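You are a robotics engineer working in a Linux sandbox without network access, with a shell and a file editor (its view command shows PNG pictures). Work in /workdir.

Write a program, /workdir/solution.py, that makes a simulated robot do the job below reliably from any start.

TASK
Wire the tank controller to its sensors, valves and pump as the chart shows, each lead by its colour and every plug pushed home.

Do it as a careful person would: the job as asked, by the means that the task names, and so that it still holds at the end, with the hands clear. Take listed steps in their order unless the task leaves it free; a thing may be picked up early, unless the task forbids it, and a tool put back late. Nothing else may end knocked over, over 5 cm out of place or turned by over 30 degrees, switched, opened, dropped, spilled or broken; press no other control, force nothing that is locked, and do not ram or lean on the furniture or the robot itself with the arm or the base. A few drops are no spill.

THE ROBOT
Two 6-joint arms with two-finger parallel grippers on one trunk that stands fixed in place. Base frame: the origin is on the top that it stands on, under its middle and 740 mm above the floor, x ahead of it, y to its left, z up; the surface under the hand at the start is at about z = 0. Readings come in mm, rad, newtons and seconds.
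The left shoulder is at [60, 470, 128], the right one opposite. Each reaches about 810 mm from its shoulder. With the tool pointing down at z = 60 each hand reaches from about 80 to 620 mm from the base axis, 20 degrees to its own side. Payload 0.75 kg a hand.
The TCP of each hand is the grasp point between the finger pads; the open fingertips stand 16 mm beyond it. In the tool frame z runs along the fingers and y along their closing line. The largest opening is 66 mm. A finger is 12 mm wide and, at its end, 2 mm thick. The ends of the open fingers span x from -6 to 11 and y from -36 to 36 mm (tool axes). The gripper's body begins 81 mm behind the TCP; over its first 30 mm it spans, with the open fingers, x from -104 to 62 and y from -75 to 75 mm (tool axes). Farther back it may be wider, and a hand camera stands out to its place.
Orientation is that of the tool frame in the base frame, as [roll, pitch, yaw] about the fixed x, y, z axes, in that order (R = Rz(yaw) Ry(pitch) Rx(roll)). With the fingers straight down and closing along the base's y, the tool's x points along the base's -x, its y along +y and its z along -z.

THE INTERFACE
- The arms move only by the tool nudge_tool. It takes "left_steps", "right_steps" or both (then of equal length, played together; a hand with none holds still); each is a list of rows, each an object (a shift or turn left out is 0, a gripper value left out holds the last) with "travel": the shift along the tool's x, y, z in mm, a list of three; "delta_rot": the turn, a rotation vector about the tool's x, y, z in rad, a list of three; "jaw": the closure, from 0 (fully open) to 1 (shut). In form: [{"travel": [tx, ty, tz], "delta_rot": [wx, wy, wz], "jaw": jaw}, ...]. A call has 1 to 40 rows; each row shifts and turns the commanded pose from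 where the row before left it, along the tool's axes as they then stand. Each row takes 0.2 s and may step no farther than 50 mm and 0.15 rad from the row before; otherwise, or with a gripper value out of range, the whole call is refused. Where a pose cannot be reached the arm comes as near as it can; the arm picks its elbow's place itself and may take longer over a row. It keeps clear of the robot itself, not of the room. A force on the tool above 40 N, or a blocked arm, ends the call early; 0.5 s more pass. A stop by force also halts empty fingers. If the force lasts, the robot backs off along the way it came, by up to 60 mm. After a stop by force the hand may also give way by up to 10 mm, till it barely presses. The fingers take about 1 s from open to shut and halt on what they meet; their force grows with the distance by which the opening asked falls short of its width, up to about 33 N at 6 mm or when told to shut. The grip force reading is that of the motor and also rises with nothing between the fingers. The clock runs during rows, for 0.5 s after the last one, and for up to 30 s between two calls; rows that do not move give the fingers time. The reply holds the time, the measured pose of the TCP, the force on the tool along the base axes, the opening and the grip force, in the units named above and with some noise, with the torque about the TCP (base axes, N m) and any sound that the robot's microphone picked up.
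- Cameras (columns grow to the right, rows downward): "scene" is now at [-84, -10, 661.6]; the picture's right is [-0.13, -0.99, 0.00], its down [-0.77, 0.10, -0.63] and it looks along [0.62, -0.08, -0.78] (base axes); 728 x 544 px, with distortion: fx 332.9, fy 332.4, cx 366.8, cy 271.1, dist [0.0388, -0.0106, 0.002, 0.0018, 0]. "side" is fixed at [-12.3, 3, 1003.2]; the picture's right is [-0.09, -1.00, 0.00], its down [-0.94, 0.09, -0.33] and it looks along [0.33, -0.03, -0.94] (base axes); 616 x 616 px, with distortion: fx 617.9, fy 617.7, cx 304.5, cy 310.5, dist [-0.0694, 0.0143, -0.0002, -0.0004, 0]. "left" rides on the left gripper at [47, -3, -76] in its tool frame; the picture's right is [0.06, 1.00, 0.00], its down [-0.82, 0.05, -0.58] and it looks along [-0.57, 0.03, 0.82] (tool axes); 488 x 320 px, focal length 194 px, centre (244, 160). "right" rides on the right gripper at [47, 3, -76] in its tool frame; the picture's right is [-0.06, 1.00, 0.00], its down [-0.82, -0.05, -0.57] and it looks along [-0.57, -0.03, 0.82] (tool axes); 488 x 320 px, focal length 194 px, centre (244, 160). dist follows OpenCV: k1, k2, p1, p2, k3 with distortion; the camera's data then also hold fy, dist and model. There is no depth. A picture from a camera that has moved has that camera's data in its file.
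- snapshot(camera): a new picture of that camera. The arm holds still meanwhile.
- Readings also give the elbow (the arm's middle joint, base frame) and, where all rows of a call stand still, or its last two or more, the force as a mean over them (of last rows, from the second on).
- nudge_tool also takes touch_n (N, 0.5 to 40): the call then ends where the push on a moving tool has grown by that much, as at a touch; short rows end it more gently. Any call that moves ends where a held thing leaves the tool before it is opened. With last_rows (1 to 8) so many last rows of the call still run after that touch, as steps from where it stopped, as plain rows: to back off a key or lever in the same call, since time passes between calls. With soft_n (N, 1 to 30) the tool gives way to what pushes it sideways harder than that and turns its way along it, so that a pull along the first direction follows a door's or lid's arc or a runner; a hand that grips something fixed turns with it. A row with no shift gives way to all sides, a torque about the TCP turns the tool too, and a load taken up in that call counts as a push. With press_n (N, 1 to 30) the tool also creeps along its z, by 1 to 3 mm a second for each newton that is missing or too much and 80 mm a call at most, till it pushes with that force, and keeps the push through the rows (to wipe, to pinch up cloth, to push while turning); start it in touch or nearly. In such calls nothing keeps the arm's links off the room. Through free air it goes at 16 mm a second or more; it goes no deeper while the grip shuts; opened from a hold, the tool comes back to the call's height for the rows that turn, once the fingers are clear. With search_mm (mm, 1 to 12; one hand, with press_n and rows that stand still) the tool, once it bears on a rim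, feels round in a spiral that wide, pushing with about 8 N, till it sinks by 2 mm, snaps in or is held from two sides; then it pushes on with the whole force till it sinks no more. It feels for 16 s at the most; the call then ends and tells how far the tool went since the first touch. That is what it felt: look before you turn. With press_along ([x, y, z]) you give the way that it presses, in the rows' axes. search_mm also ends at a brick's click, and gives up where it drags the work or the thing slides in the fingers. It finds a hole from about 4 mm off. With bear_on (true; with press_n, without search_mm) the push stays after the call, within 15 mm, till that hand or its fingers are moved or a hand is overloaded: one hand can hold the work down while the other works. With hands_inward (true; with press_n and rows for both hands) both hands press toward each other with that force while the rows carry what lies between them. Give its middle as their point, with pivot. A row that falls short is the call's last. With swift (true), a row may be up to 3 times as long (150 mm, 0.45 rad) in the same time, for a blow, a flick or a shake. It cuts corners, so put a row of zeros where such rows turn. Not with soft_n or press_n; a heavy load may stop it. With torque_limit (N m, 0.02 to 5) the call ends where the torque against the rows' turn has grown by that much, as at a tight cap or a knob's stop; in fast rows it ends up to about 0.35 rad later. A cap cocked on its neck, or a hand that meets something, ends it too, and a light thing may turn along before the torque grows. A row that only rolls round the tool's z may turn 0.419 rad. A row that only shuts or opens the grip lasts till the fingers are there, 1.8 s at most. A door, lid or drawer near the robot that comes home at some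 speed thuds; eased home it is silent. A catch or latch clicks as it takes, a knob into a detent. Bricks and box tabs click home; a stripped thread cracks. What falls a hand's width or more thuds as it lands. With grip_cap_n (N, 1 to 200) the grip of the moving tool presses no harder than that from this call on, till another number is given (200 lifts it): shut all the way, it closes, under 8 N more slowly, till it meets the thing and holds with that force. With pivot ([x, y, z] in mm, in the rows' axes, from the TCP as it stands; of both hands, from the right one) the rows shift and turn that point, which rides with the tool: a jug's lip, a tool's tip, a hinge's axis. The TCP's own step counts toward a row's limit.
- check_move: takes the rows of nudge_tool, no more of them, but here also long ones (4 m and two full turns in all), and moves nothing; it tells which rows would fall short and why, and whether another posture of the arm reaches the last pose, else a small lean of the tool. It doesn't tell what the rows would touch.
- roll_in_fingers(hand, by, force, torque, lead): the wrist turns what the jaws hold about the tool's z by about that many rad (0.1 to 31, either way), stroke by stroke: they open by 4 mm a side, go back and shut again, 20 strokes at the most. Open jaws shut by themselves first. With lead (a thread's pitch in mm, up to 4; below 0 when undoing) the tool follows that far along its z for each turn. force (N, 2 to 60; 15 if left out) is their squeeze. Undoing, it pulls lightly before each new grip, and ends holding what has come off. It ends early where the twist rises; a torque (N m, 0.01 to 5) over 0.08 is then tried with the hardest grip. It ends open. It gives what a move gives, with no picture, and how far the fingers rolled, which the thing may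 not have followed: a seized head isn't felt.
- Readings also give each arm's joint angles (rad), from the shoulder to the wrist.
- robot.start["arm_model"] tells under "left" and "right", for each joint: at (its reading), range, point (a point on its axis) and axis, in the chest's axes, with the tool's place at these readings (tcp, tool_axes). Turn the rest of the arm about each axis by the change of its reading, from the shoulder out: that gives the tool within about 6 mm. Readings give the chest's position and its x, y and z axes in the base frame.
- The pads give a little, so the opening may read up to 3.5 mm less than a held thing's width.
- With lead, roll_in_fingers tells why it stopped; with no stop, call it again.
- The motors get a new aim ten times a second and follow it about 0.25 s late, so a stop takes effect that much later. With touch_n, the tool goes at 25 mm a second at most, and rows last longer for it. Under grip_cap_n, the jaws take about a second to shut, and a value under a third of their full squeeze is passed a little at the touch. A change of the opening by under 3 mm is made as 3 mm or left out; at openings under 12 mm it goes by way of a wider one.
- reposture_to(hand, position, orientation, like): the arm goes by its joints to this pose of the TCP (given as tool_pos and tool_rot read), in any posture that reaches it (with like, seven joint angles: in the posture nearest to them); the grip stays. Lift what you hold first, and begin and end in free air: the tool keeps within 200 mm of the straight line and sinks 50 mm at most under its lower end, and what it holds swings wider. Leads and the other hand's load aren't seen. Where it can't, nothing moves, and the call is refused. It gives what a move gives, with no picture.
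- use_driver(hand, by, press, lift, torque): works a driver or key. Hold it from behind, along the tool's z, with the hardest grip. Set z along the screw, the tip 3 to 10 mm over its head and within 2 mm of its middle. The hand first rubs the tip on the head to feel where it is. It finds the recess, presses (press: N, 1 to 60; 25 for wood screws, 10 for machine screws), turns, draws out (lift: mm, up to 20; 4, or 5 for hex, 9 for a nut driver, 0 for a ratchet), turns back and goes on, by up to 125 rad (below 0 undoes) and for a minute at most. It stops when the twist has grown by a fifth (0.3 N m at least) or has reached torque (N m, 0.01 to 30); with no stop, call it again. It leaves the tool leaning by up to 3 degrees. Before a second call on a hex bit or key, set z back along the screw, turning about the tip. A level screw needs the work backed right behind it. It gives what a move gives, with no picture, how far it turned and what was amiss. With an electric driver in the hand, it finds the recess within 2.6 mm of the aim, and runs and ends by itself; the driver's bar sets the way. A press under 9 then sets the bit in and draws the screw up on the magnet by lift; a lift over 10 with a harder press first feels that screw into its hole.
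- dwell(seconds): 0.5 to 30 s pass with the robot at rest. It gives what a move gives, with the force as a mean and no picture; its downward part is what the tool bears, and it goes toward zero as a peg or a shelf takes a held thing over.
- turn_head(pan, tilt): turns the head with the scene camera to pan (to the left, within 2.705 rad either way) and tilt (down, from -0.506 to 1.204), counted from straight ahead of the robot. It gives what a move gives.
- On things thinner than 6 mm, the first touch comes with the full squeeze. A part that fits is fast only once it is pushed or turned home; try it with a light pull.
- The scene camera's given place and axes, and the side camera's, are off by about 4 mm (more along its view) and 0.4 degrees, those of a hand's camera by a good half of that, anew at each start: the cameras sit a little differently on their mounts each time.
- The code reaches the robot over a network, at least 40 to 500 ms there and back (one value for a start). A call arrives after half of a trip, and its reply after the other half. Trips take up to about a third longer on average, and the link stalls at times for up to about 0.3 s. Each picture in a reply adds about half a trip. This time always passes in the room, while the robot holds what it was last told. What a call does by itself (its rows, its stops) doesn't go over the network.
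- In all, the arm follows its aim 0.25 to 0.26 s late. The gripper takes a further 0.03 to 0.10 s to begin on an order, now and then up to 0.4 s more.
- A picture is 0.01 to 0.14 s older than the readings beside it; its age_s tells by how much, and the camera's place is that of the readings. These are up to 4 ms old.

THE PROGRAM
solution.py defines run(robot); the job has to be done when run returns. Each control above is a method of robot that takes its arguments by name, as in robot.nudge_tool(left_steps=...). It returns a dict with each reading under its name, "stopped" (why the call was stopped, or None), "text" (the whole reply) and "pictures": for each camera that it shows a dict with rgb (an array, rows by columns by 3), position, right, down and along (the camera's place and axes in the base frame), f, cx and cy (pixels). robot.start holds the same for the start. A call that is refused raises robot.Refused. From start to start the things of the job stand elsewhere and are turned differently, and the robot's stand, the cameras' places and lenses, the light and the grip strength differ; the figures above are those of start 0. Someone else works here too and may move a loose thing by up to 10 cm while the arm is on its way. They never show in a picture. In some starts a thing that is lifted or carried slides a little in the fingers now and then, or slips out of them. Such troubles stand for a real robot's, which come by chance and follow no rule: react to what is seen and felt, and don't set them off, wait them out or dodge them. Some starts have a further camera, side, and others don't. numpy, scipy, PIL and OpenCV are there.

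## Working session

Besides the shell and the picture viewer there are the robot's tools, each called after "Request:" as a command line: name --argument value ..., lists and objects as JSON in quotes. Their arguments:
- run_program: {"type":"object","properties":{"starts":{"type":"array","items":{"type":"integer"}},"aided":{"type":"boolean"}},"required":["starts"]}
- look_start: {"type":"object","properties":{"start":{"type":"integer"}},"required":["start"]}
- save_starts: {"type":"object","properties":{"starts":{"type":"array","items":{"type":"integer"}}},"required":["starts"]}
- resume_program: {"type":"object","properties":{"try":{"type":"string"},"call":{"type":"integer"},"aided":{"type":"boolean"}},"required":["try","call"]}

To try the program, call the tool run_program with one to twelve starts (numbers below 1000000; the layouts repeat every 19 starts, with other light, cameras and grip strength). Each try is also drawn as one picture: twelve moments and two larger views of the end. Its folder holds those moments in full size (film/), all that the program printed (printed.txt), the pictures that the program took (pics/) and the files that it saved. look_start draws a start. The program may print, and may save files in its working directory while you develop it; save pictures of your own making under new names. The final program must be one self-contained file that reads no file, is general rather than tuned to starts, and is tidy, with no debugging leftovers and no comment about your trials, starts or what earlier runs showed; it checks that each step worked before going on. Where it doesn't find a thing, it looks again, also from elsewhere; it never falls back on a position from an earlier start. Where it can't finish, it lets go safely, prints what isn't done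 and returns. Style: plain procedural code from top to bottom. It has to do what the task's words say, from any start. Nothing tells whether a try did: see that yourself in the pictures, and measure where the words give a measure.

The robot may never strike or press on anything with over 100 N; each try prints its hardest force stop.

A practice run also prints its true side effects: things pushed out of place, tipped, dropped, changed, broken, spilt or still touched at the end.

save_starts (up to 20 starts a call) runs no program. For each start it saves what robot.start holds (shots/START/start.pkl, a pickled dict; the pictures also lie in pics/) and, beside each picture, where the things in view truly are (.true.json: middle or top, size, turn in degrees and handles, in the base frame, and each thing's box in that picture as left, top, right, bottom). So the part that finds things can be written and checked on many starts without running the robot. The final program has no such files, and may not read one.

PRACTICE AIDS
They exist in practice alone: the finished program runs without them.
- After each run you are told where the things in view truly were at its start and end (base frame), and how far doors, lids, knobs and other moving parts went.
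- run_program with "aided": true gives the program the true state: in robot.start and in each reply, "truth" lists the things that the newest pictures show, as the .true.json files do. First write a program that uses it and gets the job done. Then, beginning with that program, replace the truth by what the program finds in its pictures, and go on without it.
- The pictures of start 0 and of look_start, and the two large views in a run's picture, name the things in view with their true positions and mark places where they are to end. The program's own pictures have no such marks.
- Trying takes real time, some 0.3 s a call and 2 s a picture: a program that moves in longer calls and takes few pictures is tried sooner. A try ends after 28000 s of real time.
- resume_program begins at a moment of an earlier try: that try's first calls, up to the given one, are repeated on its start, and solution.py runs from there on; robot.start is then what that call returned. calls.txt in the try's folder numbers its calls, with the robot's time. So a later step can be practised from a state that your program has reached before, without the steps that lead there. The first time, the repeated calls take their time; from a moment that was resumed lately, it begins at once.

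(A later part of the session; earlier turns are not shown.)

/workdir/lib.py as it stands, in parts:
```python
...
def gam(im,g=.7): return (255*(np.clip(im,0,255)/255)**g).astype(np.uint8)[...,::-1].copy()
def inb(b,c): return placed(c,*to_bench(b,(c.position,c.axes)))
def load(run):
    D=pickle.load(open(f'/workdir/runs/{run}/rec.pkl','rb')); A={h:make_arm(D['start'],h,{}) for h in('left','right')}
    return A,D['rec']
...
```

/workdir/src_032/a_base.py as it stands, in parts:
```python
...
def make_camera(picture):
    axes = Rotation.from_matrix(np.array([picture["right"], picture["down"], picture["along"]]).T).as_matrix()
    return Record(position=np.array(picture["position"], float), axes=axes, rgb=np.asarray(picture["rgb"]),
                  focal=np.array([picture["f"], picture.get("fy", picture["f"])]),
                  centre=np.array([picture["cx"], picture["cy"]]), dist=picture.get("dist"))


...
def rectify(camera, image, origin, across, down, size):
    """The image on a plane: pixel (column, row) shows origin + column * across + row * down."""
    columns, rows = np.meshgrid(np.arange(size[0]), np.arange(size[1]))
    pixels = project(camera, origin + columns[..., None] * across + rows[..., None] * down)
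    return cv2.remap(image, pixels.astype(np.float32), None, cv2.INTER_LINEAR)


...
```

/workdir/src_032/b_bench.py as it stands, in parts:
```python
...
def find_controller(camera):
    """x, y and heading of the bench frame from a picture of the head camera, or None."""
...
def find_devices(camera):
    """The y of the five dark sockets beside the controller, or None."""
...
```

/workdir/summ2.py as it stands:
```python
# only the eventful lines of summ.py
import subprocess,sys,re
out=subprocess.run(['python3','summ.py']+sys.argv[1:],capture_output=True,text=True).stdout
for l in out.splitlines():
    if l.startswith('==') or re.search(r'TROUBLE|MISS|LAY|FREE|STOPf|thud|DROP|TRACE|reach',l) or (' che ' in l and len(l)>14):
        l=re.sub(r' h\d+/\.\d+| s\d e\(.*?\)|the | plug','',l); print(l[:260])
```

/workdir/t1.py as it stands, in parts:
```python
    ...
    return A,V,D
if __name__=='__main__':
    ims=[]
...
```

Request:
run_program --starts '[74,75,76,77,78,79,80,81,82,83,84,85]'

```text
start 74: the program ran to its end; ended at 593 s after 381 calls; force stops 0; side effects: none; picture: runs/032_start74/film.png
truly, at the start (base frame, mm): blue lead middle [211.0, 93.0, 3.0]; blue plug middle [211.0, 339.0, 7.0], turned 164.0 degrees; blue plug middle [223.0, -152.0, 7.0], turned 149.0 degrees; yellow lead middle [213.0, 75.0, 4.0]; yellow plug middle [249.0, 319.0, 7.0], turned 170.0 degrees; yellow plug middle [181.0, -169.0, 7.0], turned 171.0 degrees; green lead middle [306.0, 119.0, 4.0]; green plug middle [314.0, 364.0, 7.0], turned 127.0 degrees; green plug middle [304.0, -126.0, 7.0], turned -179.0 degrees; red lead middle [286.0, 20.0, 4.0]; red plug middle [325.0, 264.0, 7.0], turned -13.0 degrees; red plug middle [259.0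, -224.0, 7.0], turned 176.0 degrees; white lead middle [363.0, 76.0, 3.0]; white plug middle [366.0, 323.0, 7.0], turned 174.0 degrees; white plug middle [360.0, -171.0, 7.0], turned 172.0 degrees; wiring chart middle [635.0, 70.0, 187.0], turned -90.0 degrees
truly, at the end (base frame, mm): blue lead middle [294.0, 260.0, 19.0]; blue plug middle [406.0, 400.0, 40.0], turned 145.0 degrees; blue plug middle [406.0, 126.0, 40.0], turned 94.0 degrees; yellow lead middle [290.0, 153.0, 17.0]; yellow plug middle [406.0, 280.0, 40.0], turned 21.0 degrees; yellow plug middle [406.0, 34.0, 40.0], turned 90.0 degrees; green lead middle [313.0, 48.0, 17.0]; green plug middle [406.0, 172.0, 40.0], turned -90.0 degrees; green plug middle [406.0, -120.0, 40.0], turned -93.0 degrees; red lead middle [320.0, -87.0, 21.0]; red plug middle [406.0, 80.0, 40.0], turned -91.0 degrees; red plug middle [406.0, -220.0, 40.0], turned -93.0 degrees; white lead middle [304.0, -181.0, 19.0]; white plug middle [405.0, -13.0, 40.0], turned -87.0 degrees; white plug middle [405.0, -319.0, 40.0], turned 112.0 degrees; rail stops carton middle [590.0, -586.0, 23.0], turned -87.0 degrees
All leads are wired and pushed home.

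start 75: the program ran to its end; ended at 638 s after 375 calls; force stops 0; side effects: none; picture: runs/032_start75/film.png
truly, at the start (base frame, mm): blue lead middle [244.0, 120.0, 3.0]; blue plug middle [259.0, 366.0, 7.0], turned 173.0 degrees; blue plug middle [230.0, -126.0, 7.0], turned 179.0 degrees; yellow lead middle [242.0, -35.0, 4.0]; yellow plug middle [195.0, 208.0, 7.0], turned 17.0 degrees; yellow plug middle [291.0, -276.0, 7.0], turned -172.0 degrees; green lead middle [309.0, 50.0, 3.0]; green plug middle [326.0, 296.0, 7.0], turned 171.0 degrees; green plug middle [292.0, -196.0, 7.0], turned 168.0 degrees; red lead middle [344.0, -47.0, 5.0]; red plug middle [349.0, 199.0, 7.0], turned 3.0 degrees; red plug middle [334.0, -293.0, 7.0], turned -178.0 degrees; white lead middle [355.0, 121.0, 3.0]; white plug middle [352.0, 367.0, 7.0], turned 174.0 degrees; white plug middle [357.0, -125.0, 7.0], turned 159.0 degrees; wiring chart middle [634.0, 20.0, 187.0], turned -90.0 degrees
truly, at the end (base frame, mm): blue lead middle [294.0, 210.0, 19.0]; blue plug middle [406.0, 350.0, 40.0], turned 119.0 degrees; blue plug middle [406.0, 76.0, 40.0], turned -170.0 degrees; yellow lead middle [289.0, 103.0, 17.0]; yellow plug middle [406.0, 230.0, 40.0], turned -88.0 degrees; yellow plug middle [406.0, -16.0, 40.0], turned -90.0 degrees; green lead middle [298.0, -28.0, 18.0]; green plug middle [406.0, 122.0, 40.0], turned 86.0 degrees; green plug middle [406.0, -170.0, 40.0], turned 85.0 degrees; red lead middle [302.0, -122.0, 16.0]; red plug middle [406.0, 30.0, 40.0], turned -90.0 degrees; red plug middle [406.0, -270.0, 40.0], turned -162.0 degrees; white lead middle [302.0, -208.0, 17.0]; white plug middle [406.0, -62.0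, 40.0], turned -89.0 degrees; white plug middle [405.0, -369.0, 40.0], turned 92.0 degrees; rail stops carton middle [590.0, -636.0, 23.0], turned -87.0 degrees
All leads are wired and pushed home.

start 76: the program ran to its end; ended at 611 s after 383 calls; force stops 0; side effects: none; picture: runs/032_start76/film.png
truly, at the start (base frame, mm): blue lead middle [187.0, -55.0, 3.0]; blue plug middle [148.0, 188.0, 7.0], turned -178.0 degrees; blue plug middle [226.0, -299.0, 7.0], turned -177.0 degrees; yellow lead middle [309.0, -96.0, 4.0]; yellow plug middle [255.0, 143.0, 7.0], turned -173.0 degrees; yellow plug middle [375.0, -331.0, 7.0], turned -173.0 degrees; green lead middle [283.0, 17.0, 4.0]; green plug middle [278.0, 261.0, 7.0], turned -176.0 degrees; green plug middle [296.0, -226.0, 7.0], turned -174.0 degrees; red lead middle [335.0, -108.0, 3.0]; red plug middle [348.0, 136.0, 7.0], turned 170.0 degrees; red plug middle [333.0, -349.0, 7.0], turned -171.0 degrees; white lead middle [372.0, 38.0, 3.0]; white plug middle [377.0, 284.0, 7.0], turned 169.0 degrees; white plug middle [393.0, -206.0, 7.0], turned -176.0 degrees; wiring chart middle [634.0, -30.0, 187.0], turned -90.0 degrees
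truly, at the end (base frame, mm): blue lead middle [294.0, 161.0, 17.0]; blue plug middle [406.0, 300.0, 40.0], turned -84.0 degrees; blue plug middle [406.0, 26.0, 40.0], turned -94.0 degrees; yellow lead middle [312.0, 19.0, 18.0]; yellow plug middle [406.0, 180.0, 40.0], turned -57.0 degrees; yellow plug middle [406.0, -66.0, 40.0], turned -89.0 degrees; green lead middle [302.0, -73.0, 18.0]; green plug middle [406.0, 72.0, 40.0], turned 90.0 degrees; green plug middle [406.0, -220.0, 40.0], turned 90.0 degrees; red lead middle [301.0, -177.0, 16.0]; red plug middle [406.0, -20.0, 40.0], turned -89.0 degrees; red plug middle [405.0, -320.0, 40.0], turned -69.0 degrees; white lead middle [338.0, -234.0, 28.0]; white plug middle [406.0, -112.0, 40.0], turned 52.0 degrees; white plug middle [405.0, -419.0, 40.0], turned 86.0 degrees
All leads are wired and pushed home.

start 77: the program ran to its end; ended at 2500 s after 1744 calls; force stops 0; side effects: tc yellow lead a is still touched; picture: runs/032_start77/film.png
truly, at the start (base frame, mm): blue lead middle [211.0, -119.0, 3.0]; blue plug middle [194.0, 127.0, 7.0], turned 177.0 degrees; blue plug middle [227.0, -366.0, 7.0], turned 177.0 degrees; yellow lead middle [269.0, -231.0, 3.0]; yellow plug middle [269.0, 16.0, 7.0], turned 173.0 degrees; yellow plug middle [268.0, -478.0, 7.0], turned 173.0 degrees; green lead middle [382.0, 33.0, 3.0]; green plug middle [383.0, 280.0, 7.0], turned 174.0 degrees; green plug middle [381.0, -214.0, 7.0], turned 172.0 degrees; red lead middle [293.0, -51.0, 3.0]; red plug middle [277.0, 195.0, 7.0], turned 172.0 degrees; red plug middle [308.0, -297.0, 7.0], turned 178.0 degrees; white lead middle [349.0, -69.0, 3.0]; white plug middle [331.0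, 177.0, 7.0], turned 179.0 degrees; white plug middle [367.0, -315.0, 7.0], turned 176.0 degrees; wiring chart middle [635.0, -90.0, 187.0], turned -90.0 degrees
truly, at the end (base frame, mm): blue lead middle [135.0, -142.0, 3.0]; blue plug middle [162.0, 82.0, 8.0], turned -38.0 degrees; blue plug middle [226.0, -363.0, 8.0], turned -153.0 degrees; yellow lead middle [235.0, -18.0, 11.0]; yellow plug middle [364.0, 86.0, 38.0], turned 92.0 degrees; yellow plug middle [232.0, -80.0, 8.0], turned -175.0 degrees; green lead middle [303.0, -124.0, 15.0]; green plug middle [405.0, 22.0, 39.0], turned -41.0 degrees; green plug middle [406.0, -270.0, 40.0], turned 95.0 degrees; red lead middle [299.0, -220.0, 18.0]; red plug middle [406.0, -70.0, 40.0], turned -90.0 degrees; red plug middle [406.0, -370.0, 40.0], turned -97.0 degrees; white lead middle [301.0, -320.0, 17.0]; white plug middle [405.0, -162.0, 39.0], turned -84.0 degrees; white plug middle [406.0, -470.0, 40.0], turned 94.0 degrees; wiring chart middle [635.0, -90.0, 187.0], turned -90.0 degrees
EXCEPTION ^^^^^^^^^^^^^^
  File "solution.py", line 779, in send
    reply = job.robot.nudge_tool(**{arm.name + "_steps": rows[first:first + 40]})
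  File "solution.py", line 1818, in call
    if ST['t']>CAP: raise TimeoutError('dev cap')
                    ^^^^^^^^^^^^^^^^^^^^^^^^^^^^^
TimeoutError: dev cap

start 78: the program ran to its end; ended at 743 s after 548 calls; force stops 1, the hardest at 46 N; side effects: none; picture: runs/032_start78/film.png
truly, at the start (base frame, mm): blue lead middle [142.0, -79.0, 3.0]; blue plug middle [125.0, 167.0, 7.0], turned 177.0 degrees; blue plug middle [159.0, -325.0, 7.0], turned 178.0 degrees; yellow lead middle [167.0, 17.0, 3.0]; yellow plug middle [131.0, 261.0, 7.0], turned -178.0 degrees; yellow plug middle [203.0, -227.0, 7.0], turned -178.0 degrees; green lead middle [244.0, -41.0, 3.0]; green plug middle [252.0, 206.0, 7.0], turned 173.0 degrees; green plug middle [237.0, -287.0, 7.0], turned 170.0 degrees; red lead middle [340.0, -67.0, 3.0]; red plug middle [341.0, 180.0, 7.0], turned 166.0 degrees; red plug middle [338.0, -314.0, 7.0], turned 173.0 degrees; white lead middle [294.0, 25.0, 3.0]; white plug middle [266.0, 270.0, 7.0], turned -179.0 degrees; white plug middle [280.0, -219.0, 7.0], turned 149.0 degrees; wiring chart middle [584.0, -30.0, 187.0], turned -90.0 degrees
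truly, at the end (base frame, mm): blue lead middle [245.0, 157.0, 19.0]; blue plug middle [356.0, 300.0, 40.0], turned -96.0 degrees; blue plug middle [356.0, 26.0, 40.0], turned 54.0 degrees; yellow lead middle [251.0, 33.0, 19.0]; yellow plug middle [356.0, 180.0, 40.0], turned -91.0 degrees; yellow plug middle [356.0, -66.0, 40.0], turned 80.0 degrees; green lead middle [296.0, -46.0, 36.0]; green plug middle [356.0, -220.0, 40.0], turned 91.0 degrees; green plug middle [356.0, 72.0, 40.0], turned 90.0 degrees; red lead middle [278.0, -138.0, 24.0]; red plug middle [355.0, -20.0, 39.0], turned -77.0 degrees; red plug middle [356.0, -320.0, 40.0], turned 90.0 degrees; white lead middle [289.0, -222.0, 26.0]; white plug middle [356.0, -112.0, 40.0], turned -79.0 degrees; white plug middle [355.0, -419.0, 40.0], turned 103.0 degrees; tie mounts carton middle [540.0, 633.0, 15.0], turned -86.0 degrees
All leads are wired and pushed home.

start 79: the program ran to its end; ended at 748 s after 527 calls; force stops 0; side effects: none; picture: runs/032_start79/film.png
truly, at the start (base frame, mm): blue lead middle [257.0, 50.0, 3.0]; blue plug middle [282.0, 295.0, 7.0], turned 167.0 degrees; blue plug middle [233.0, -196.0, 7.0], turned 167.0 degrees; yellow lead middle [354.0, -207.0, 4.0]; yellow plug middle [271.0, 12.0, 7.0], turned 40.0 degrees; yellow plug middle [348.0, -450.0, 7.0], turned 170.0 degrees; green lead middle [301.0, -52.0, 4.0]; green plug middle [320.0, 193.0, 7.0], turned 169.0 degrees; green plug middle [318.0, -296.0, 7.0], turned -167.0 degrees; red lead middle [305.0, -145.0, 3.0]; red plug middle [329.0, 95.0, 7.0], turned 172.0 degrees; red plug middle [290.0, -382.0, 7.0], turned -168.0 degrees; white lead middle [385.0, -51.0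, 4.0]; white plug middle [390.0, 193.0, 7.0], turned -179.0 degrees; white plug middle [403.0, -291.0, 7.0], turned -156.0 degrees; wiring chart middle [630.0, -100.0, 187.0], turned -90.0 degrees
truly, at the end (base frame, mm): blue lead middle [294.0, 108.0, 19.0]; blue plug middle [406.0, 250.0, 40.0], turned -97.0 degrees; blue plug middle [406.0, -24.0, 40.0], turned 106.0 degrees; yellow lead middle [292.0, 0.0, 17.0]; yellow plug middle [406.0, 130.0, 40.0], turned 90.0 degrees; yellow plug middle [406.0, -116.0, 40.0], turned 90.0 degrees; green lead middle [298.0, -129.0, 20.0]; green plug middle [406.0, 22.0, 40.0], turned -92.0 degrees; green plug middle [406.0, -270.0, 40.0], turned 90.0 degrees; red lead middle [299.0, -220.0, 20.0]; red plug middle [406.0, -70.0, 40.0], turned -90.0 degrees; red plug middle [406.0, -370.0, 40.0], turned -89.0 degrees; white lead middle [302.0, -316.0, 17.0]; white plug middle [405.0, -162.0, 40.0], turned -86.0 degrees; white plug middle [406.0, -470.0, 40.0], turned -92.0 degrees; tie mounts carton middle [590.0, 583.0, 15.0], turned -86.0 degrees
All leads are wired and pushed home.

start 80: the program ran to its end; ended at 711 s after 477 calls; force stops 0; side effects: none; picture: runs/032_start80/film.png
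truly, at the start (base frame, mm): blue lead middle [201.0, -51.0, 3.0]; blue plug middle [218.0, 195.0, 7.0], turned 169.0 degrees; blue plug middle [185.0, -297.0, 7.0], turned 170.0 degrees; yellow lead middle [273.0, -23.0, 3.0]; yellow plug middle [258.0, 223.0, 7.0], turned 177.0 degrees; yellow plug middle [288.0, -269.0, 7.0], turned 177.0 degrees; green lead middle [337.0, 139.0, 4.0]; green plug middle [290.0, 381.0, 7.0], turned -170.0 degrees; green plug middle [382.0, -103.0, 8.0], turned -76.0 degrees; red lead middle [361.0, -23.0, 4.0]; red plug middle [390.0, 220.0, 7.0], turned 171.0 degrees; red plug middle [331.0, -266.0, 7.0], turned 157.0 degrees; white lead middle [357.0, 19.0, 3.0]; white plug middle [346.0, 265.0, 7.0], turned 180.0 degrees; white plug middle [375.0, -226.0, 7.0], turned 174.0 degrees; wiring chart middle [633.0, 23.0, 187.0], turned -91.0 degrees
truly, at the end (base frame, mm): blue lead middle [295.0, 210.0, 18.0]; blue plug middle [406.0, 350.0, 40.0], turned 86.0 degrees; blue plug middle [406.0, 76.0, 40.0], turned -71.0 degrees; yellow lead middle [319.0, 73.0, 17.0]; yellow plug middle [406.0, 230.0, 40.0], turned 70.0 degrees; yellow plug middle [406.0, -16.0, 40.0], turned -90.0 degrees; green lead middle [325.0, -17.0, 25.0]; green plug middle [406.0, 122.0, 40.0], turned -87.0 degrees; green plug middle [406.0, -170.0, 40.0], turned -109.0 degrees; red lead middle [310.0, -124.0, 12.0]; red plug middle [405.0, 30.0, 39.0], turned -86.0 degrees; red plug middle [405.0, -270.0, 40.0], turned 113.0 degrees; white lead middle [309.0, -195.0, 18.0]; white plug middle [406.0, -62.0, 40.0], turned -72.0 degrees; white plug middle [405.0, -370.0, 40.0], turned -150.0 degrees; rail stops carton middle [590.0, -636.0, 23.0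], turned -87.0 degrees
All leads are wired and pushed home.

start 81: the program ran to its end; ended at 696 s after 507 calls; force stops 0; side effects: none; picture: runs/032_start81/film.png
truly, at the start (base frame, mm): blue lead middle [188.0, -4.0, 3.0]; blue plug middle [154.0, 240.0, 7.0], turned -179.0 degrees; blue plug middle [222.0, -248.0, 7.0], turned -178.0 degrees; yellow lead middle [279.0, -11.0, 3.0]; yellow plug middle [271.0, 236.0, 7.0], turned 175.0 degrees; yellow plug middle [286.0, -257.0, 7.0], turned 175.0 degrees; green lead middle [370.0, 157.0, 3.0]; green plug middle [365.0, 404.0, 7.0], turned 173.0 degrees; green plug middle [349.0, -88.0, 7.0], turned 150.0 degrees; red lead middle [325.0, 5.0, 3.0]; red plug middle [325.0, 252.0, 7.0], turned 168.0 degrees; red plug middle [324.0, -241.0, 7.0], turned 174.0 degrees; white lead middle [393.0, 27.0, 3.0]; white plug middle [398.0, 274.0, 7.0], turned 167.0 degrees; white plug middle [389.0, -220.0, 7.0], turned 165.0 degrees; wiring chart middle [631.0, 30.0, 187.0], turned -90.0 degrees
truly, at the end (base frame, mm): blue lead middle [294.0, 210.0, 18.0]; blue plug middle [406.0, 350.0, 40.0], turned 158.0 degrees; blue plug middle [406.0, 76.0, 40.0], turned 79.0 degrees; yellow lead middle [298.0, 81.0, 18.0]; yellow plug middle [406.0, 230.0, 40.0], turned 11.0 degrees; yellow plug middle [406.0, -16.0, 40.0], turned 82.0 degrees; green lead middle [300.0, -22.0, 15.0]; green plug middle [406.0, 122.0, 40.0], turned -81.0 degrees; green plug middle [406.0, -170.0, 40.0], turned 92.0 degrees; red lead middle [301.0, -126.0, 17.0]; red plug middle [406.0, 30.0, 40.0], turned -89.0 degrees; red plug middle [406.0, -270.0, 40.0], turned 158.0 degrees; white lead middle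 [325.0, -178.0, 28.0]; white plug middle [406.0, -62.0, 40.0], turned -89.0 degrees; white plug middle [405.0, -369.0, 40.0], turned -104.0 degrees; rail stops carton middle [590.0, -636.0, 23.0], turned -87.0 degrees
All leads are wired and pushed home.

start 82: the program ran to its end; ended at 678 s after 460 calls; force stops 0; side effects: none; picture: runs/032_start82/film.png
truly, at the start (base frame, mm): blue lead middle [292.0, 191.0, 6.0]; blue plug middle [246.0, 434.0, 7.0], turned -168.0 degrees; blue plug middle [354.0, -47.0, 7.0], turned 16.0 degrees; yellow lead middle [166.0, 15.0, 3.0]; yellow plug middle [132.0, 260.0, 7.0], turned -178.0 degrees; yellow plug middle [201.0, -229.0, 7.0], turned -178.0 degrees; green lead middle [271.0, 35.0, 7.0]; green plug middle [354.0, 258.0, 9.0], turned 157.0 degrees; green plug middle [251.0, -209.0, 7.0], turned -4.0 degrees; red lead middle [312.0, -53.0, 4.0]; red plug middle [300.0, 192.0, 7.0], turned -172.0 degrees; red plug middle [324.0, -298.0, 7.0], turned -178.0 degrees; white lead middle [323.0, 124.0, 4.0]; white plug middle [322.0, 370.0, 7.0], turned 0.0 degrees; white plug middle [313.0, -123.0, 7.0], turned 178.0 degrees; wiring chart middle [585.0, 20.0, 187.0], turned -90.0 degrees
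truly, at the end (base frame, mm): blue lead middle [264.0, 180.0, 16.0]; blue plug middle [356.0, 349.0, 40.0], turned 89.0 degrees; blue plug middle [356.0, 76.0, 40.0], turned 103.0 degrees; yellow lead middle [240.0, 104.0, 19.0]; yellow plug middle [356.0, 230.0, 40.0], turned 87.0 degrees; yellow plug middle [355.0, -16.0, 41.0], turned -71.0 degrees; green lead middle [251.0, -24.0, 16.0]; green plug middle [355.0, 122.0, 41.0], turned 93.0 degrees; green plug middle [356.0, -170.0, 40.0], turned 92.0 degrees; red lead middle [267.0, -93.0, 20.0]; red plug middle [356.0, 30.0, 40.0], turned -90.0 degrees; red plug middle [356.0, -270.0, 40.0], turned -91.0 degrees; white lead middle [252.0, -214.0, 16.0]; white plug middle [355.0, -62.0, 39.0], turned 88.0 degrees; white plug middle [355.0, -370.0, 39.0], turned 95.0 degrees; rail stops carton middle [540.0, -636.0, 23.0], turned -87.0 degrees
All leads are wired and pushed home.

start 83: the program ran to its end; ended at 549 s after 380 calls; force stops 0; side effects: none; picture: runs/032_start83/film.png
truly, at the start (base frame, mm): blue lead middle [195.0, -66.0, 3.0]; blue plug middle [230.0, 178.0, 7.0], turned 165.0 degrees; blue plug middle [161.0, -311.0, 7.0], turned 166.0 degrees; yellow lead middle [259.0, -154.0, 3.0]; yellow plug middle [278.0, 92.0, 7.0], turned 169.0 degrees; yellow plug middle [241.0, -400.0, 7.0], turned 169.0 degrees; green lead middle [297.0, -54.0, 3.0]; green plug middle [296.0, 193.0, 7.0], turned 175.0 degrees; green plug middle [297.0, -301.0, 7.0], turned 172.0 degrees; red lead middle [342.0, -212.0, 3.0]; red plug middle [335.0, 35.0, 7.0], turned 170.0 degrees; red plug middle [350.0, -458.0, 7.0], turned 176.0 degrees; white lead middle [371.0, 25.0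, 3.0]; white plug middle [385.0, 271.0, 7.0], turned 172.0 degrees; white plug middle [358.0, -221.0, 7.0], turned 169.0 degrees; wiring chart middle [634.0, -44.0, 187.0], turned -90.0 degrees
truly, at the end (base frame, mm): blue lead middle [294.0, 111.0, 18.0]; blue plug middle [406.0, 250.0, 40.0], turned -86.0 degrees; blue plug middle [406.0, -24.0, 40.0], turned -91.0 degrees; yellow lead middle [290.0, 3.0, 18.0]; yellow plug middle [406.0, 130.0, 40.0], turned -89.0 degrees; yellow plug middle [405.0, -116.0, 41.0], turned -64.0 degrees; green lead middle [298.0, -127.0, 17.0]; green plug middle [406.0, 22.0, 40.0], turned -86.0 degrees; green plug middle [406.0, -270.0, 40.0], turned 91.0 degrees; red lead middle [299.0, -224.0, 18.0]; red plug middle [406.0, -70.0, 40.0], turned -88.0 degrees; red plug middle [405.0, -370.0, 40.0], turned 92.0 degrees; white lead middle [301.0, -302.0, 19.0]; white plug middle [405.0, -162.0, 40.0], turned -80.0 degrees; white plug middle [405.0, -469.0, 40.0], turned -110.0 degrees; tie mounts carton middle [590.0, 583.0, 15.0], turned -86.0 degrees
All leads are wired and pushed home.

start 84: the program ran to its end; ended at 498 s after 376 calls; force stops 0; side effects: none; picture: runs/032_start84/film.png
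truly, at the start (base frame, mm): blue lead middle [140.0, -34.0, 3.0]; blue plug middle [176.0, 210.0, 7.0], turned 165.0 degrees; blue plug middle [104.0, -278.0, 7.0], turned 165.0 degrees; yellow lead middle [274.0, -245.0, 4.0]; yellow plug middle [197.0, -14.0, 7.0], turned -4.0 degrees; yellow plug middle [324.0, -482.0, 7.0], turned 26.0 degrees; green lead middle [230.0, -23.0, 3.0]; green plug middle [225.0, 223.0, 7.0], turned 178.0 degrees; green plug middle [238.0, -269.0, 7.0], turned -178.0 degrees; red lead middle [272.0, -132.0, 3.0]; red plug middle [272.0, 113.0, 7.0], turned -1.0 degrees; red plug middle [260.0, -377.0, 7.0], turned -174.0 degrees; white lead middle [335.0, -13.0, 3.0]; white plug middle [345.0, 234.0, 7.0], turned 172.0 degrees; white plug middle [326.0, -260.0, 7.0], turned 170.0 degrees; wiring chart middle [583.0, -83.0, 187.0], turned -89.0 degrees
truly, at the end (base frame, mm): blue lead middle [244.0, 110.0, 18.0]; blue plug middle [356.0, 250.0, 40.0], turned -88.0 degrees; blue plug middle [356.0, -24.0, 40.0], turned 87.0 degrees; yellow lead middle [253.0, -21.0, 16.0]; yellow plug middle [356.0, 130.0, 40.0], turned -81.0 degrees; yellow plug middle [356.0, -116.0, 40.0], turned -89.0 degrees; green lead middle [248.0, -129.0, 18.0]; green plug middle [356.0, 22.0, 40.0], turned -95.0 degrees; green plug middle [355.0, -270.0, 39.0], turned 133.0 degrees; red lead middle [251.0, -224.0, 15.0]; red plug middle [356.0, -70.0, 40.0], turned -90.0 degrees; red plug middle [356.0, -370.0, 40.0], turned -101.0 degrees; white lead middle [267.0, -287.0, 22.0]; white plug middle [355.0, -162.0, 39.0], turned -86.0 degrees; white plug middle [355.0, -469.0, 40.0], turned 132.0 degrees; tie mounts carton middle [540.0, 583.0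, 15.0], turned -86.0 degrees
All leads are wired and pushed home.

start 85: the program ran to its end; ended at 603 s after 425 calls; force stops 2, the hardest at 40 N; side effects: none; picture: runs/032_start85/film.png
truly, at the start (base frame, mm): blue lead middle [144.0, 32.0, 3.0]; blue plug middle [145.0, 279.0, 7.0], turned 173.0 degrees; blue plug middle [143.0, -215.0, 7.0], turned 173.0 degrees; yellow lead middle [218.0, -52.0, 5.0]; yellow plug middle [287.0, 179.0, 8.0], turned 147.0 degrees; yellow plug middle [202.0, -297.0, 8.0], turned -4.0 degrees; green lead middle [231.0, 191.0, 4.0]; green plug middle [238.0, 438.0, 8.0], turned 2.0 degrees; green plug middle [219.0, -54.0, 8.0], turned 176.0 degrees; red lead middle [223.0, 89.0, 4.0]; red plug middle [215.0, 335.0, 8.0], turned 176.0 degrees; red plug middle [248.0, -155.0, 8.0], turned 6.0 degrees; white lead middle [313.0, 147.0, 3.0]; white plug middle [316.0, 394.0, 7.0], turned 174.0 degrees; white plug middle [309.0, -99.0, 7.0], turned 171.0 degrees; wiring chart middle [584.0, 70.0, 187.0], turned -90.0 degrees
truly, at the end (base frame, mm): blue lead middle [244.0, 261.0, 19.0]; blue plug middle [356.0, 400.0, 40.0], turned 76.0 degrees; blue plug middle [356.0, 126.0, 40.0], turned 42.0 degrees; yellow lead middle [282.0, 154.0, 24.0]; yellow plug middle [356.0, 280.0, 40.0], turned 84.0 degrees; yellow plug middle [356.0, 34.0, 40.0], turned -92.0 degrees; green lead middle [299.0, 44.0, 42.0]; green plug middle [355.0, -119.0, 40.0], turned -93.0 degrees; green plug middle [356.0, 171.0, 40.0], turned -89.0 degrees; red lead middle [286.0, -27.0, 32.0]; red plug middle [355.0, 80.0, 40.0], turned -89.0 degrees; red plug middle [356.0, -220.0, 40.0], turned -111.0 degrees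; white lead middle [275.0, -147.0, 26.0]; white plug middle [355.0, -12.0, 39.0], turned -57.0 degrees; white plug middle [355.0, -320.0, 40.0], turned 131.0 degrees; rail stops carton middle [540.0, -586.0, 23.0], turned -87.0 degrees
All leads are wired and pushed home.
```

```bash
cd /workdir && cp final_032.py solution.py; python3 summ2.py 032 | cut -c1-170
```

```text
== 032_start74
 112 whi 4: w13.5 10>-1.1 MISS 10>6.7* 18>7.8* STOPb 18>7.5*
 169 red 8: w13.9 TROUBLE(a cable came up with red) LAY
== 032_start75
 410 yel 3: w13.7 TROUBLE(a cable came up with yellow) LAY
== 032_start76
 118 whi 4: w13.6 10>-1.3 MISS 10>2.0 18>7.5* 18>7.6*
== 032_start77
 328 yel 6: w13.5 10>9.5 18>9.5 24>9.6 STOPb 29>9.4 STOPb 34>11.5 MISS 10>9.3 18>9.4 24>9.5 STOPb 29>9.5 STOPb 34>9.9 MISS 10>9.1 18>9.2 24>9.2 STOPb 29>9.2 STOPb 34>9.4 
 482 yel 6: w13.5 10>9.2 18>9.3 24>9.4 STOPb 29>9.4 STOPb 34>10.2 MISS 10>9.6 18>9.6 24>9.7 STOPb 29>9.4 STOPb 34>9.3 MISS 10>9.3 18>9.3 24>9.1 STOPb 29>8.9 STOPb 34>10.0
 639 yel 6: w13.5 10>9.2 18>9.3 24>9.3 STOPb 29>9.2 STOPb 34>10.0 MISS 10>9.0 18>8.9 24>9.0 STOPb 29>9.5 STOPb 34>16.5 MISS 10>9.2 18>9.2 24>9.4 STOPb 29>9.5 STOPb 34>9.4
 800 yel 6: FREE yellow left [-152. 120. 2.5] [-42.4 42.4 0. ] PULL [-152. 120. 2.5] [-42.4 42.4 0. ] 1.9
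 826 yel 6: w13.5 10>9.1 18>9.2 24>10.0 STOPb 29>10.2 STOPb 34>10.3 MISS 10>9.6 18>9.6 24>9.8 STOPb 29>10.3 STOPb 34>11.5 MISS 10>9.4 18>9.4 24>12.2 MISS 10>9.4 18>9.5 24
 985 yel 6: w13.8 10>9.4 18>9.5 24>9.3 STOPb 29>9.3 STOPb 34>9.6 MISS 10>9.3 18>9.3 24>9.2 STOPb 29>9.3 STOPb 34>9.7 MISS 10>9.1 18>9.1 24>9.2 STOPb 29>9.3 STOPb 34>10.2 
1117 yel 6: w13.5 10>9.2 18>9.3 24>9.4 STOPb 29>9.1 STOPb 34>9.6 MISS 10>9.5 18>9.4 24>9.8 STOPb 29>10.1 STOPb 34>19.3 MISS 10>9.4 18>9.5 24>9.4 STOPb 29>9.2 STOPb 34>9.3
1277 yel 6: FREE yellow left [-194. 164. 2.5] [-23. -55.4 0. ] PULL [-194. 164. 2.5] [-23. -55.4 0. ] 2.4
1303 yel 6: w13.5 10>22.5 MISS 10>22.5 MISS 10>22.1 MISS 10>22.7 MISS 10>22.5 MISS TROUBLE(yellow does not go into its socket) LAY STOPf TROUBLE(right arm met something) 
1430 yel 6: w13.5 10>9.3 18>9.4 24>9.4 STOPb 29>9.5 STOPb 34>10.0 MISS 10>9.5 18>9.5 24>9.5 STOPb 29>9.4 STOPb 34>9.5 MISS 10>9.4 18>9.4 24>9.5 STOPb 29>9.4 STOPb 34>14.8
1591 yel 6: w13.5 10>8.7 18>8.8 24>8.9 STOPb 29>9.5 STOPb 34>9.5 MISS 10>8.8 18>8.9 24>9.1 STOPb 29>9.1 STOPb 34>9.2 MISS 10>9.4 18>9.3 24>9.4 STOPb 29>9.1 STOPb 34>9.6 M
1752 yel 6: FREE yellow left [-128. 88. 2.5] [-60. 0. 0.] -33. PULL [-128. 88. 2.5] [-60. 0. 0.] 1.9
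1779 yel 6: w13.5 10>9.7 18>9.6 24>9.8 STOPb 29>9.7 STOPb 34>10.8 MISS 10>9.6 18>9.7 24>9.7 STOPb 29>9.5 STOPb 34>11.2 MISS 10>9.2 18>9.2 24>9.3 STOPb 29>9.1 STOPb 34>11.
1942 yel 6: w13.5 10>10.0 18>9.9 24>10.1 STOPb 29>10.2 STOPb 34>10.7 MISS 10>9.6 18>9.6 24>9.7 STOPb 29>10.1 STOPb 34>10.6 MISS 10>9.5 18>9.5 24>9.6 STOPb 29>9.6 STOPb 34
2105 yel 6: w13.5 10>9.5 18>9.6 24>9.7 STOPb 29>9.1 STOPb 34>10.0 MISS 10>16.1 MISS 10>9.2 18>9.3 24>9.3 STOPb 29>9.6 STOPb 34>11.0 MISS 10>9.5 18>9.5 24>9.4 STOPb 29>9.3
2275 yel 6: FREE yellow right [-232. 2. 2.5] [ 23. -55.4 0. ]  PULL [-232. 2. 2.5] [ 23. -55.4 0. ] 2.4
2300 yel 6: w13.5 10>9.5 18>9.5 24>9.9 STOPb 29>9.6 STOPb 34>10.7 MISS 10>8.9 18>8.9 24>9.0 STOPb 29>9.0 STOPb 34>9.4 MISS 10>9.1 18>9.2 24>9.3 STOPb 29>9.2 STOPb 34>9.4 
2459 yel 6: w13.5 10>8.9 18>9.0 24>9.3 STOPb 29>9.2 STOPb 34>10.5 MISS TRACE
== 032_start78
 207 gre 7: w16.2 TROUBLE(green was not taken by its barrel alone) LAY
 234 gre 7: w13.9 TROUBLE(a cable came up with green) LAY
 261 gre 7: w13.5 LAY
 330 gre 0: FREE green right [-202. -144. 2.5] [127.3 127.3 0. STOPf PULL [-202. -144. 2.5] [127.3 127.3 0. ] 4.0
 364 gre 0: FREE green right [-86. -2. 2.5] [-166.3 -68.9 0. ] PULL [-98. 4. 2.5] [-166.3 -68.9 0. ] 0.7
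 394 gre 0: w13.5 10>8.5 18>10.3 24>11.6 MISS 10>7.0 18>10.3 MISS h-7/.59 TROUBLE(green does not go into its socket) LAY
 539 yel 3: w7.3 TROUBLE(yellow was not taken by its barrel alone) LAY
 561 yel 3: w13.9 TROUBLE(a cable came up with yellow) LAY
 717 che 8: 10>6.9 18>7.7 24>7.7 29>7.8 34>8.7
== 032_start79
  67 whi 9: TROUBLE(neither hand can get at plug)
  67 whi 9: FREE white right [-46. -88. 2.5] [-120.1 49.7 0. ] PULL [-48. -92. 2.5] [-120.1 49.7 0. ] 3.1
 141 whi 4: w13.6 TROUBLE(a cable came up with white) LAY
 172 whi 4: w13.6 TROUBLE(a cable came up with white) LAY
 202 whi 4: w13.6 TROUBLE(a cable came up with white) LAY
 232 whi 4: FREE white right [ -84. -100. 2.5] [ -0. -60. 0.]  PULL [-88. -98. 2.5] [ -0. -60. 0.] 2.4
 504 gre 0: w13.6 TROUBLE(a cable came up with green) LAY
 615 blu 1: w13.6 TROUBLE(a cable came up with blue) LAY
 716 che 7: 10>7.0 18>7.0 24>7.2 29>8.4 34>10.1
== 032_start80
 183 whi 4: TROUBLE(right fingers came down on something)
 205 whi 4: FREE white right [-66. -40. 2.5] [ -0. -60. 0.] -1 PULL [-68. -40. 2.5] [ -0. -60. 0.] 2.9
 387 yel 3: w14.1 TROUBLE(yellow was not taken by its barrel alone) LAY
 411 yel 3: w13.5 TROUBLE(a cable came up with yellow) LAY
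 442 yel 3: w13.5 10>3.7 18>5.0 STOPb 24>3.9 STOPb 29>6.1 STOPb 34>6.2 MISS TROUBLE(yellow has shifted in fingers) LAY
 513 yel 3: FREE yellow right [-176. -114. 2.5] [ 0. 60. 0.] - PULL [-176. -112. 2.5] [ 0. 60. 0.] 2.7
 544 yel 3: w13.5 10>-2.1 MISS 10>2.1 18>7.9* STOPb 18>7.8*
== 032_start81
 103 whi 4: w14.0 TROUBLE(a cable came up with white) LAY
 133 whi 4: w13.8 TROUBLE(a cable came up with white) LAY
 162 whi 4: w13.6 TROUBLE(a cable came up with white) LAY
 190 whi 4: FREE white right [-124. -192. 2.5] [ -68.9 -166.3  PULL [-124. -192. 2.5] [ -68.9 -166.3 0. ] 2.5
 264 gre 7: w0.0 TROUBLE(green was missed) DROP 0.0
 292 gre 7: w15.4 TROUBLE(green was not taken by its barrel alone) LAY
 516 yel 3: w13.7 TROUBLE(a cable came up with yellow) LAY
== 032_start82
 182 blu 1: TROUBLE(neither hand can get at plug)
 182 blu 1: FREE blue right [-28. -44. 2.5] [-130. 0. 0.] -11. PULL [-28. -44. 2.5] [-130. 0. 0.] 2.4
 255 whi 9: w10.8 TROUBLE(white was not taken by its barrel alone) LAY STOPf TROUBLE(right arm met something) LAY
 316 whi 4: w15.7 TROUBLE(white was not taken by its barrel alone) LAY
 348 whi 4: w13.6 TROUBLE(a cable came up with white) LAY
 414 red 8: TROUBLE(fingers cannot get at red)
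 433 red 8: FREE red right [ -60. -380. 2.5] [-34.4 83.1 0. ]  PULL [ -60. -380. 2.5] [-34.4 83.1 0. ] 2.4
 494 red 2: w13.6 10>-1.7 MISS 10>3.0 18>8.0* STOPb 18>8.1*
 648 che 7: 10>7.3 18>7.5 24>7.6 29>7.9 STOPb 34>8.2
== 032_start83
 224 gre 7: w13.8 TROUBLE(green was not taken by its barrel alone) LAY
 365 yel 3: w16.3 TROUBLE(yellow was not taken by its barrel alone) LAY
== 032_start84
  60 whi 9: w13.4 10>-1.6 MISS 10>3.3 18>7.4* 18>7.4*
 221 red 8: w13.6 TROUBLE(red was not taken by its barrel alone) LAY
== 032_start85
 163 yel 3: w13.7 TROUBLE(a cable came up with yellow) LAY
 190 yel 3: w14.8 TROUBLE(yellow was not taken by its barrel alone) LAY
 364 gre 0: FREE green left [-108. -70. 2.5] [42.4 42.4 0. ] - STOPf TROUBLE(left arm met something)
 384 gre 0: w14.0 TROUBLE(green was not taken by its barrel alone) LAY
 408 gre 0: w13.7 STOPf TROUBLE(left arm met something) LAY
 577 che 8: 10>6.9 18>7.6 24>7.6 29>7.7 34>8.6
```

```bash
cd /workdir && grep -v 'settle' runs/032_start77/log.txt | awk '$1<64 || ($1>326 && $1<364)' | cut -c1-190 | grep -v 'grasp\|seen\|down\|beside' | head -60; ls runs/032_start77; ls runs/032_start77/pics | grep -c png
```

```text
   5.3 bench [426. -72.   0.] [ 320.  157. -201. -303. -403.]
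  12.2 view left 359 0.9 [ 0.   0.2  0.  -0.   0.  -0. ]
  17.1 view left 231 0.86 [-0.  0. -0. -0. -0. -0.]
  21.4 view left 255 1.0 [-0.  0. -0. -0. -0. -0.]
  24.9 view left 156 1.0 [-0. -0. -0.  0. -0.  0.]
  27.2 view left 172 0.83 [-0.  0. -0. -0. -0. -0.]
  29.5 view left 215 0.85 [-0. -0. -0.  0. -0.  0.]
  32.8 view left 65 0.66 [-0.7 -0.2 -0.1  0.  -0.   0. ]
  35.2 view left 55 0.96 [-0.3 -0.5 -0.1  0.  -0.   0. ]
  35.2 fit left [ 0.6  0.5 -0.8 -0.2 -3.3  2.7] [-1.4 -0.7 -0.8] [ 429.3  -74.2   -0.   319.9  157.3 -200.5 -303.  -403. ]
  44.4 view right 347 0.9 [ -6.3 -12.3  -4.5   0.   -0.    0. ]
  50.2 view right 237 1.0 [-0.  0. -0. -0. -0. -0.]
  54.5 view right 252 1.0 [-0. -0. -0.  0. -0.  0.]
  57.4 view right 156 1.0 [-0. -0. -0.  0. -0.  0.]
  59.8 view right 222 1.0 [-0. -0. -0.  0. -0.  0.]
  62.6 view right 222 0.99 [-0.  -0.5 -0.2  0.  -0.   0. ]
 328.9 connect yellow 6 [(array([-158.,   77.,    7.]), 81, np.float64(0.82)), (array([-154., -406.,    7.]), -81, np.float64(0.81))]
 343.1   holding 13.5 [ 2.8  0.  10.2] 14.8
 343.1   in hand [ 0.6 -0.2 11.3] lean 13.8 yaw -0.1 score 0.66 0.85 tip [-25.9  -0.2  17.7]
 349.6   in hand [ 0.8 -0.1 11.1] lean 14.4 yaw 0.3 score 0.78 0.91 tip [-25.6   0.   17.9]
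 349.6   socket [ 0.5 -6.1  0.8] 9 0.38
 354.1     entry [ 0.7 -1.1 -0.1] [-0.2  0. ] F [-3.6  4.8 -0.5] w 13.5 
 355.5     10N [9.5 3.1 1. ] [0.7 0.3] F [-15.6   7.3   1.3] w 13.5 
 357.7     push 18 [9.5 2.9 0.9] [0.8 0.3] F [-8.6  3.2  1.4] w 13.5 
 359.8     push 24 [9.6 2.6 0.8] [0.7 0.2] F [-7.4  0.9  0.6] w 13.5 
 361.6 STOPPED stopped in row 5 (left hand): the arm was blocked; the commanded pose is now the measured one
 361.6     push 29 [9.4 2.7 0.9] [1.1 0.2] F [-2.8  4.3 -0.4] w 13.5 
 363.3 STOPPED stopped in row 6 (left hand): the arm was blocked; the commanded pose is now the measured one
 363.3     push 34 [11.5  1.2  0.7] [1.5 0.3] F [-2.6  4.1 -0.8] w 13.5 

calls.txt
film
film.png
log.txt
pics
printed.txt
rec.pkl
solution.py
263
```

```bash
cd /workdir && cat lib.py | head -40; ls shots | wc -l; ls shots | tr '\n' ' '; ls runs/032_start77/pics/*.png | head -20 | sed 's/.*\///' | tr '\n' ' '; cat runs/032_start77/pics/005_scene.json | head -c 700; ls runs/*/pics/005_scene.png | wc -l; df -h /workdir | tail -1
```

```text
import pickle,sys,glob,json,time,os
for f in sorted(glob.glob('/workdir/src/*.py')): exec(compile(open(f).read(),f,'exec'))
from dv import save,up,mont
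np.set_printoptions(precision=2,suppress=True,linewidth=200)
VERB=[True]
def log(*a):
    if VERB[0]: print(*a)
def record(*a,**k): pass
def views(s):
    D=pickle.load(open(f'runs/011_start{s}/log.pkl','rb')); S=pickle.load(open(f'shots/{s}/start.pkl','rb'))
    A={h:make_arm(S,h,{}) for h in('left','right')}; V=[]
    for l in D['log']:
        if l['kind']=='snap':
            c=make_camera(l['pic']); c.tag=l['tag']; c.hand=l['cam']; c.truth=l['truth']
            if l['cam']!='scene':
                a=A[l['cam']]; note_readings(a,l['r']); ax=c.axes@a.mount[1].T
                c.joints=inverse(a,(c.position-ax@a.mount[0],ax),a.joints)[0]; c.opening=a.opening
            V.append(c)
    return A,V,D
def gam(im,g=.7): return (255*(np.clip(im,0,255)/255)**g).astype(np.uint8)[...,::-1].copy()
def inb(b,c): return placed(c,*to_bench(b,(c.position,c.axes)))
def load(run):
    D=pickle.load(open(f'/workdir/runs/{run}/rec.pkl','rb')); A={h:make_arm(D['start'],h,{}) for h in('left','right')}
    return A,D['rec']
def crop(im,p,r=50,k=3):
    im=cv2.copyMakeBorder(im,r,r,r,r,cv2.BORDER_CONSTANT); x,y=np.round(p).astype(int); x=np.clip(x,0,im.shape[1]-2*r-1); y=np.clip(y,0,im.shape[0]-2*r-1)
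    return up(im[y:y+2*r,x:x+2*r],k), (lambda q:((np.asarray(q)-[x-r,y-r]+.5)*k-.5))
def dots(im,P,col=(255,0,255)):
    for p in P: cv2.circle(im,tuple(np.round(p).astype(int)),1,col,-1)
def txt(im,t,y=12): cv2.putText(im,t,(2,y),0,.42,(0,255,255),1)
def topview(sc,y0=520,n=860,k=1.2,x0=60,m=300):
    top=gam(rectify(sc,sc.rgb,np.array([x0,y0,2.5]),-k*Y,-k*X,(n,m))); return top,(lambda p:np.array([(y0-p[1])/k,(x0-p[0])/k]))
def recs(run): return pickle.load(open(f'/workdir/runs/{run}/rec.pkl','rb'))['rec']
19
0 1 10 11 12 13 14 15 16 17 18 2 3 4 5 6 7 8 9 000_left.png 000_right.png 000_scene.png 000_side.png 005_scene.png 008_left.png 010_left.png 013_left.png 016_left.png 018_left.png 020_left.png 023_left.png 025_left.png 031_right.png 034_right.png 036_right.png 039_right.png 041_right.png 044_right.png 046_right.png {"position": [-86.6, -0.0, 657.3], "right": [0.0005, -1.0, 0.0], "down": [-0.8137, -0.0004, -0.5813], "along": [0.5813, 0.0003, -0.8137], "f": 330.8, "cx": 366.8, "cy": 271.1, "fy": 330.3, "dist": [0.0388, -0.0106, 0.002, 0.0018, 0], "model": "radial", "age_s": 0.02}17
/dev/vda        252G  4.9G   77G   6% /
```

```bash
cd /workdir && cat > t36.py <<'E'
exec(open('lib.py').read())
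from PIL import Image
def pic(path):
    d=json.load(open(path.replace('.png','.json'))); d['rgb']=np.array(Image.open(path).convert('RGB')); return make_camera(d)
if __name__=='__main__':
    c=pic('runs/032_start77/pics/005_scene.png'); pl=find_controller(c); print(pl); b=inb(pl,c)
    print(find_devices(b))
    im=gam(rectify(b,b.rgb,np.array([0,420,110.]),-.6*Y,-.6*Z,(1500,200)))
    A,R=load('032_start77'); V=[r['camera'] for r in R if r['kind']=='view' and r['arm']=='left'][-2:]
    row=np.hstack([cv2.resize(gam(v.rgb),(750,492)) for v in V])
    cv2.imwrite('v/a.png',np.vstack([im,row]))
E
python3 t36.py; grep -A6 ' chart ' runs/032_start77/log.txt | cut -c1-100; cat runs/032_start*/log.txt runs/025*/log.txt| grep ' socket ' | awk '{print $NF}' | sort -n | uniq -c | tr '\n' ';' | tr -s ' '; grep -h ' bench ' runs/02[145]*/log.txt runs/032*/log.txt | sed 's/.*\] \[//' | python3 -c "
import sys,numpy as np
a=np.array([[float(x) for x in l.strip().rstrip(']').split()] for l in sys.stdin])-[320,200,-200,-300,-400]
print(); print(len(a),np.sort(np.abs(a).max(1))[-10:])"
```

```text
[426. -72.   0.]
[np.float64(320.0), np.float64(157.0), np.float64(-201.0), np.float64(-303.0), np.float64(-403.0)]
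  72.4 chart [1 2 0 3 4] [2 0 3 1 4] 
 [[0.3 0.2 0.9 0.5 0.3]
 [0.7 0.2 0.3 0.3 0.3]
 [0.3 0.2 0.6 0.9 0.4]
 [0.5 0.2 0.3 0.3 0.3]
 [0.3 0.2 0.3 0.4 0.8]]
  72.4 connect green 7 [(array([-37., 344.,   7.]), 87, np.float64(0.86)), (array([ -38., -138.,    
 1 0.1; 1 0.14; 3 0.16; 1 0.17; 2 0.18; 1 0.19; 3 0.2; 3 0.21; 2 0.22; 6 0.23; 4 0.24; 8 0.25; 4 0.26; 3 0.27; 4 0.28; 5 0.29; 4 0.3; 4 0.31; 4 0.32; 2 0.38; 1 0.39; 1 0.9; 1 0.98; 487 1.0;
48 [ 4.  5.  5.  5.  5.  5.  7.  7.  7. 43.]
```

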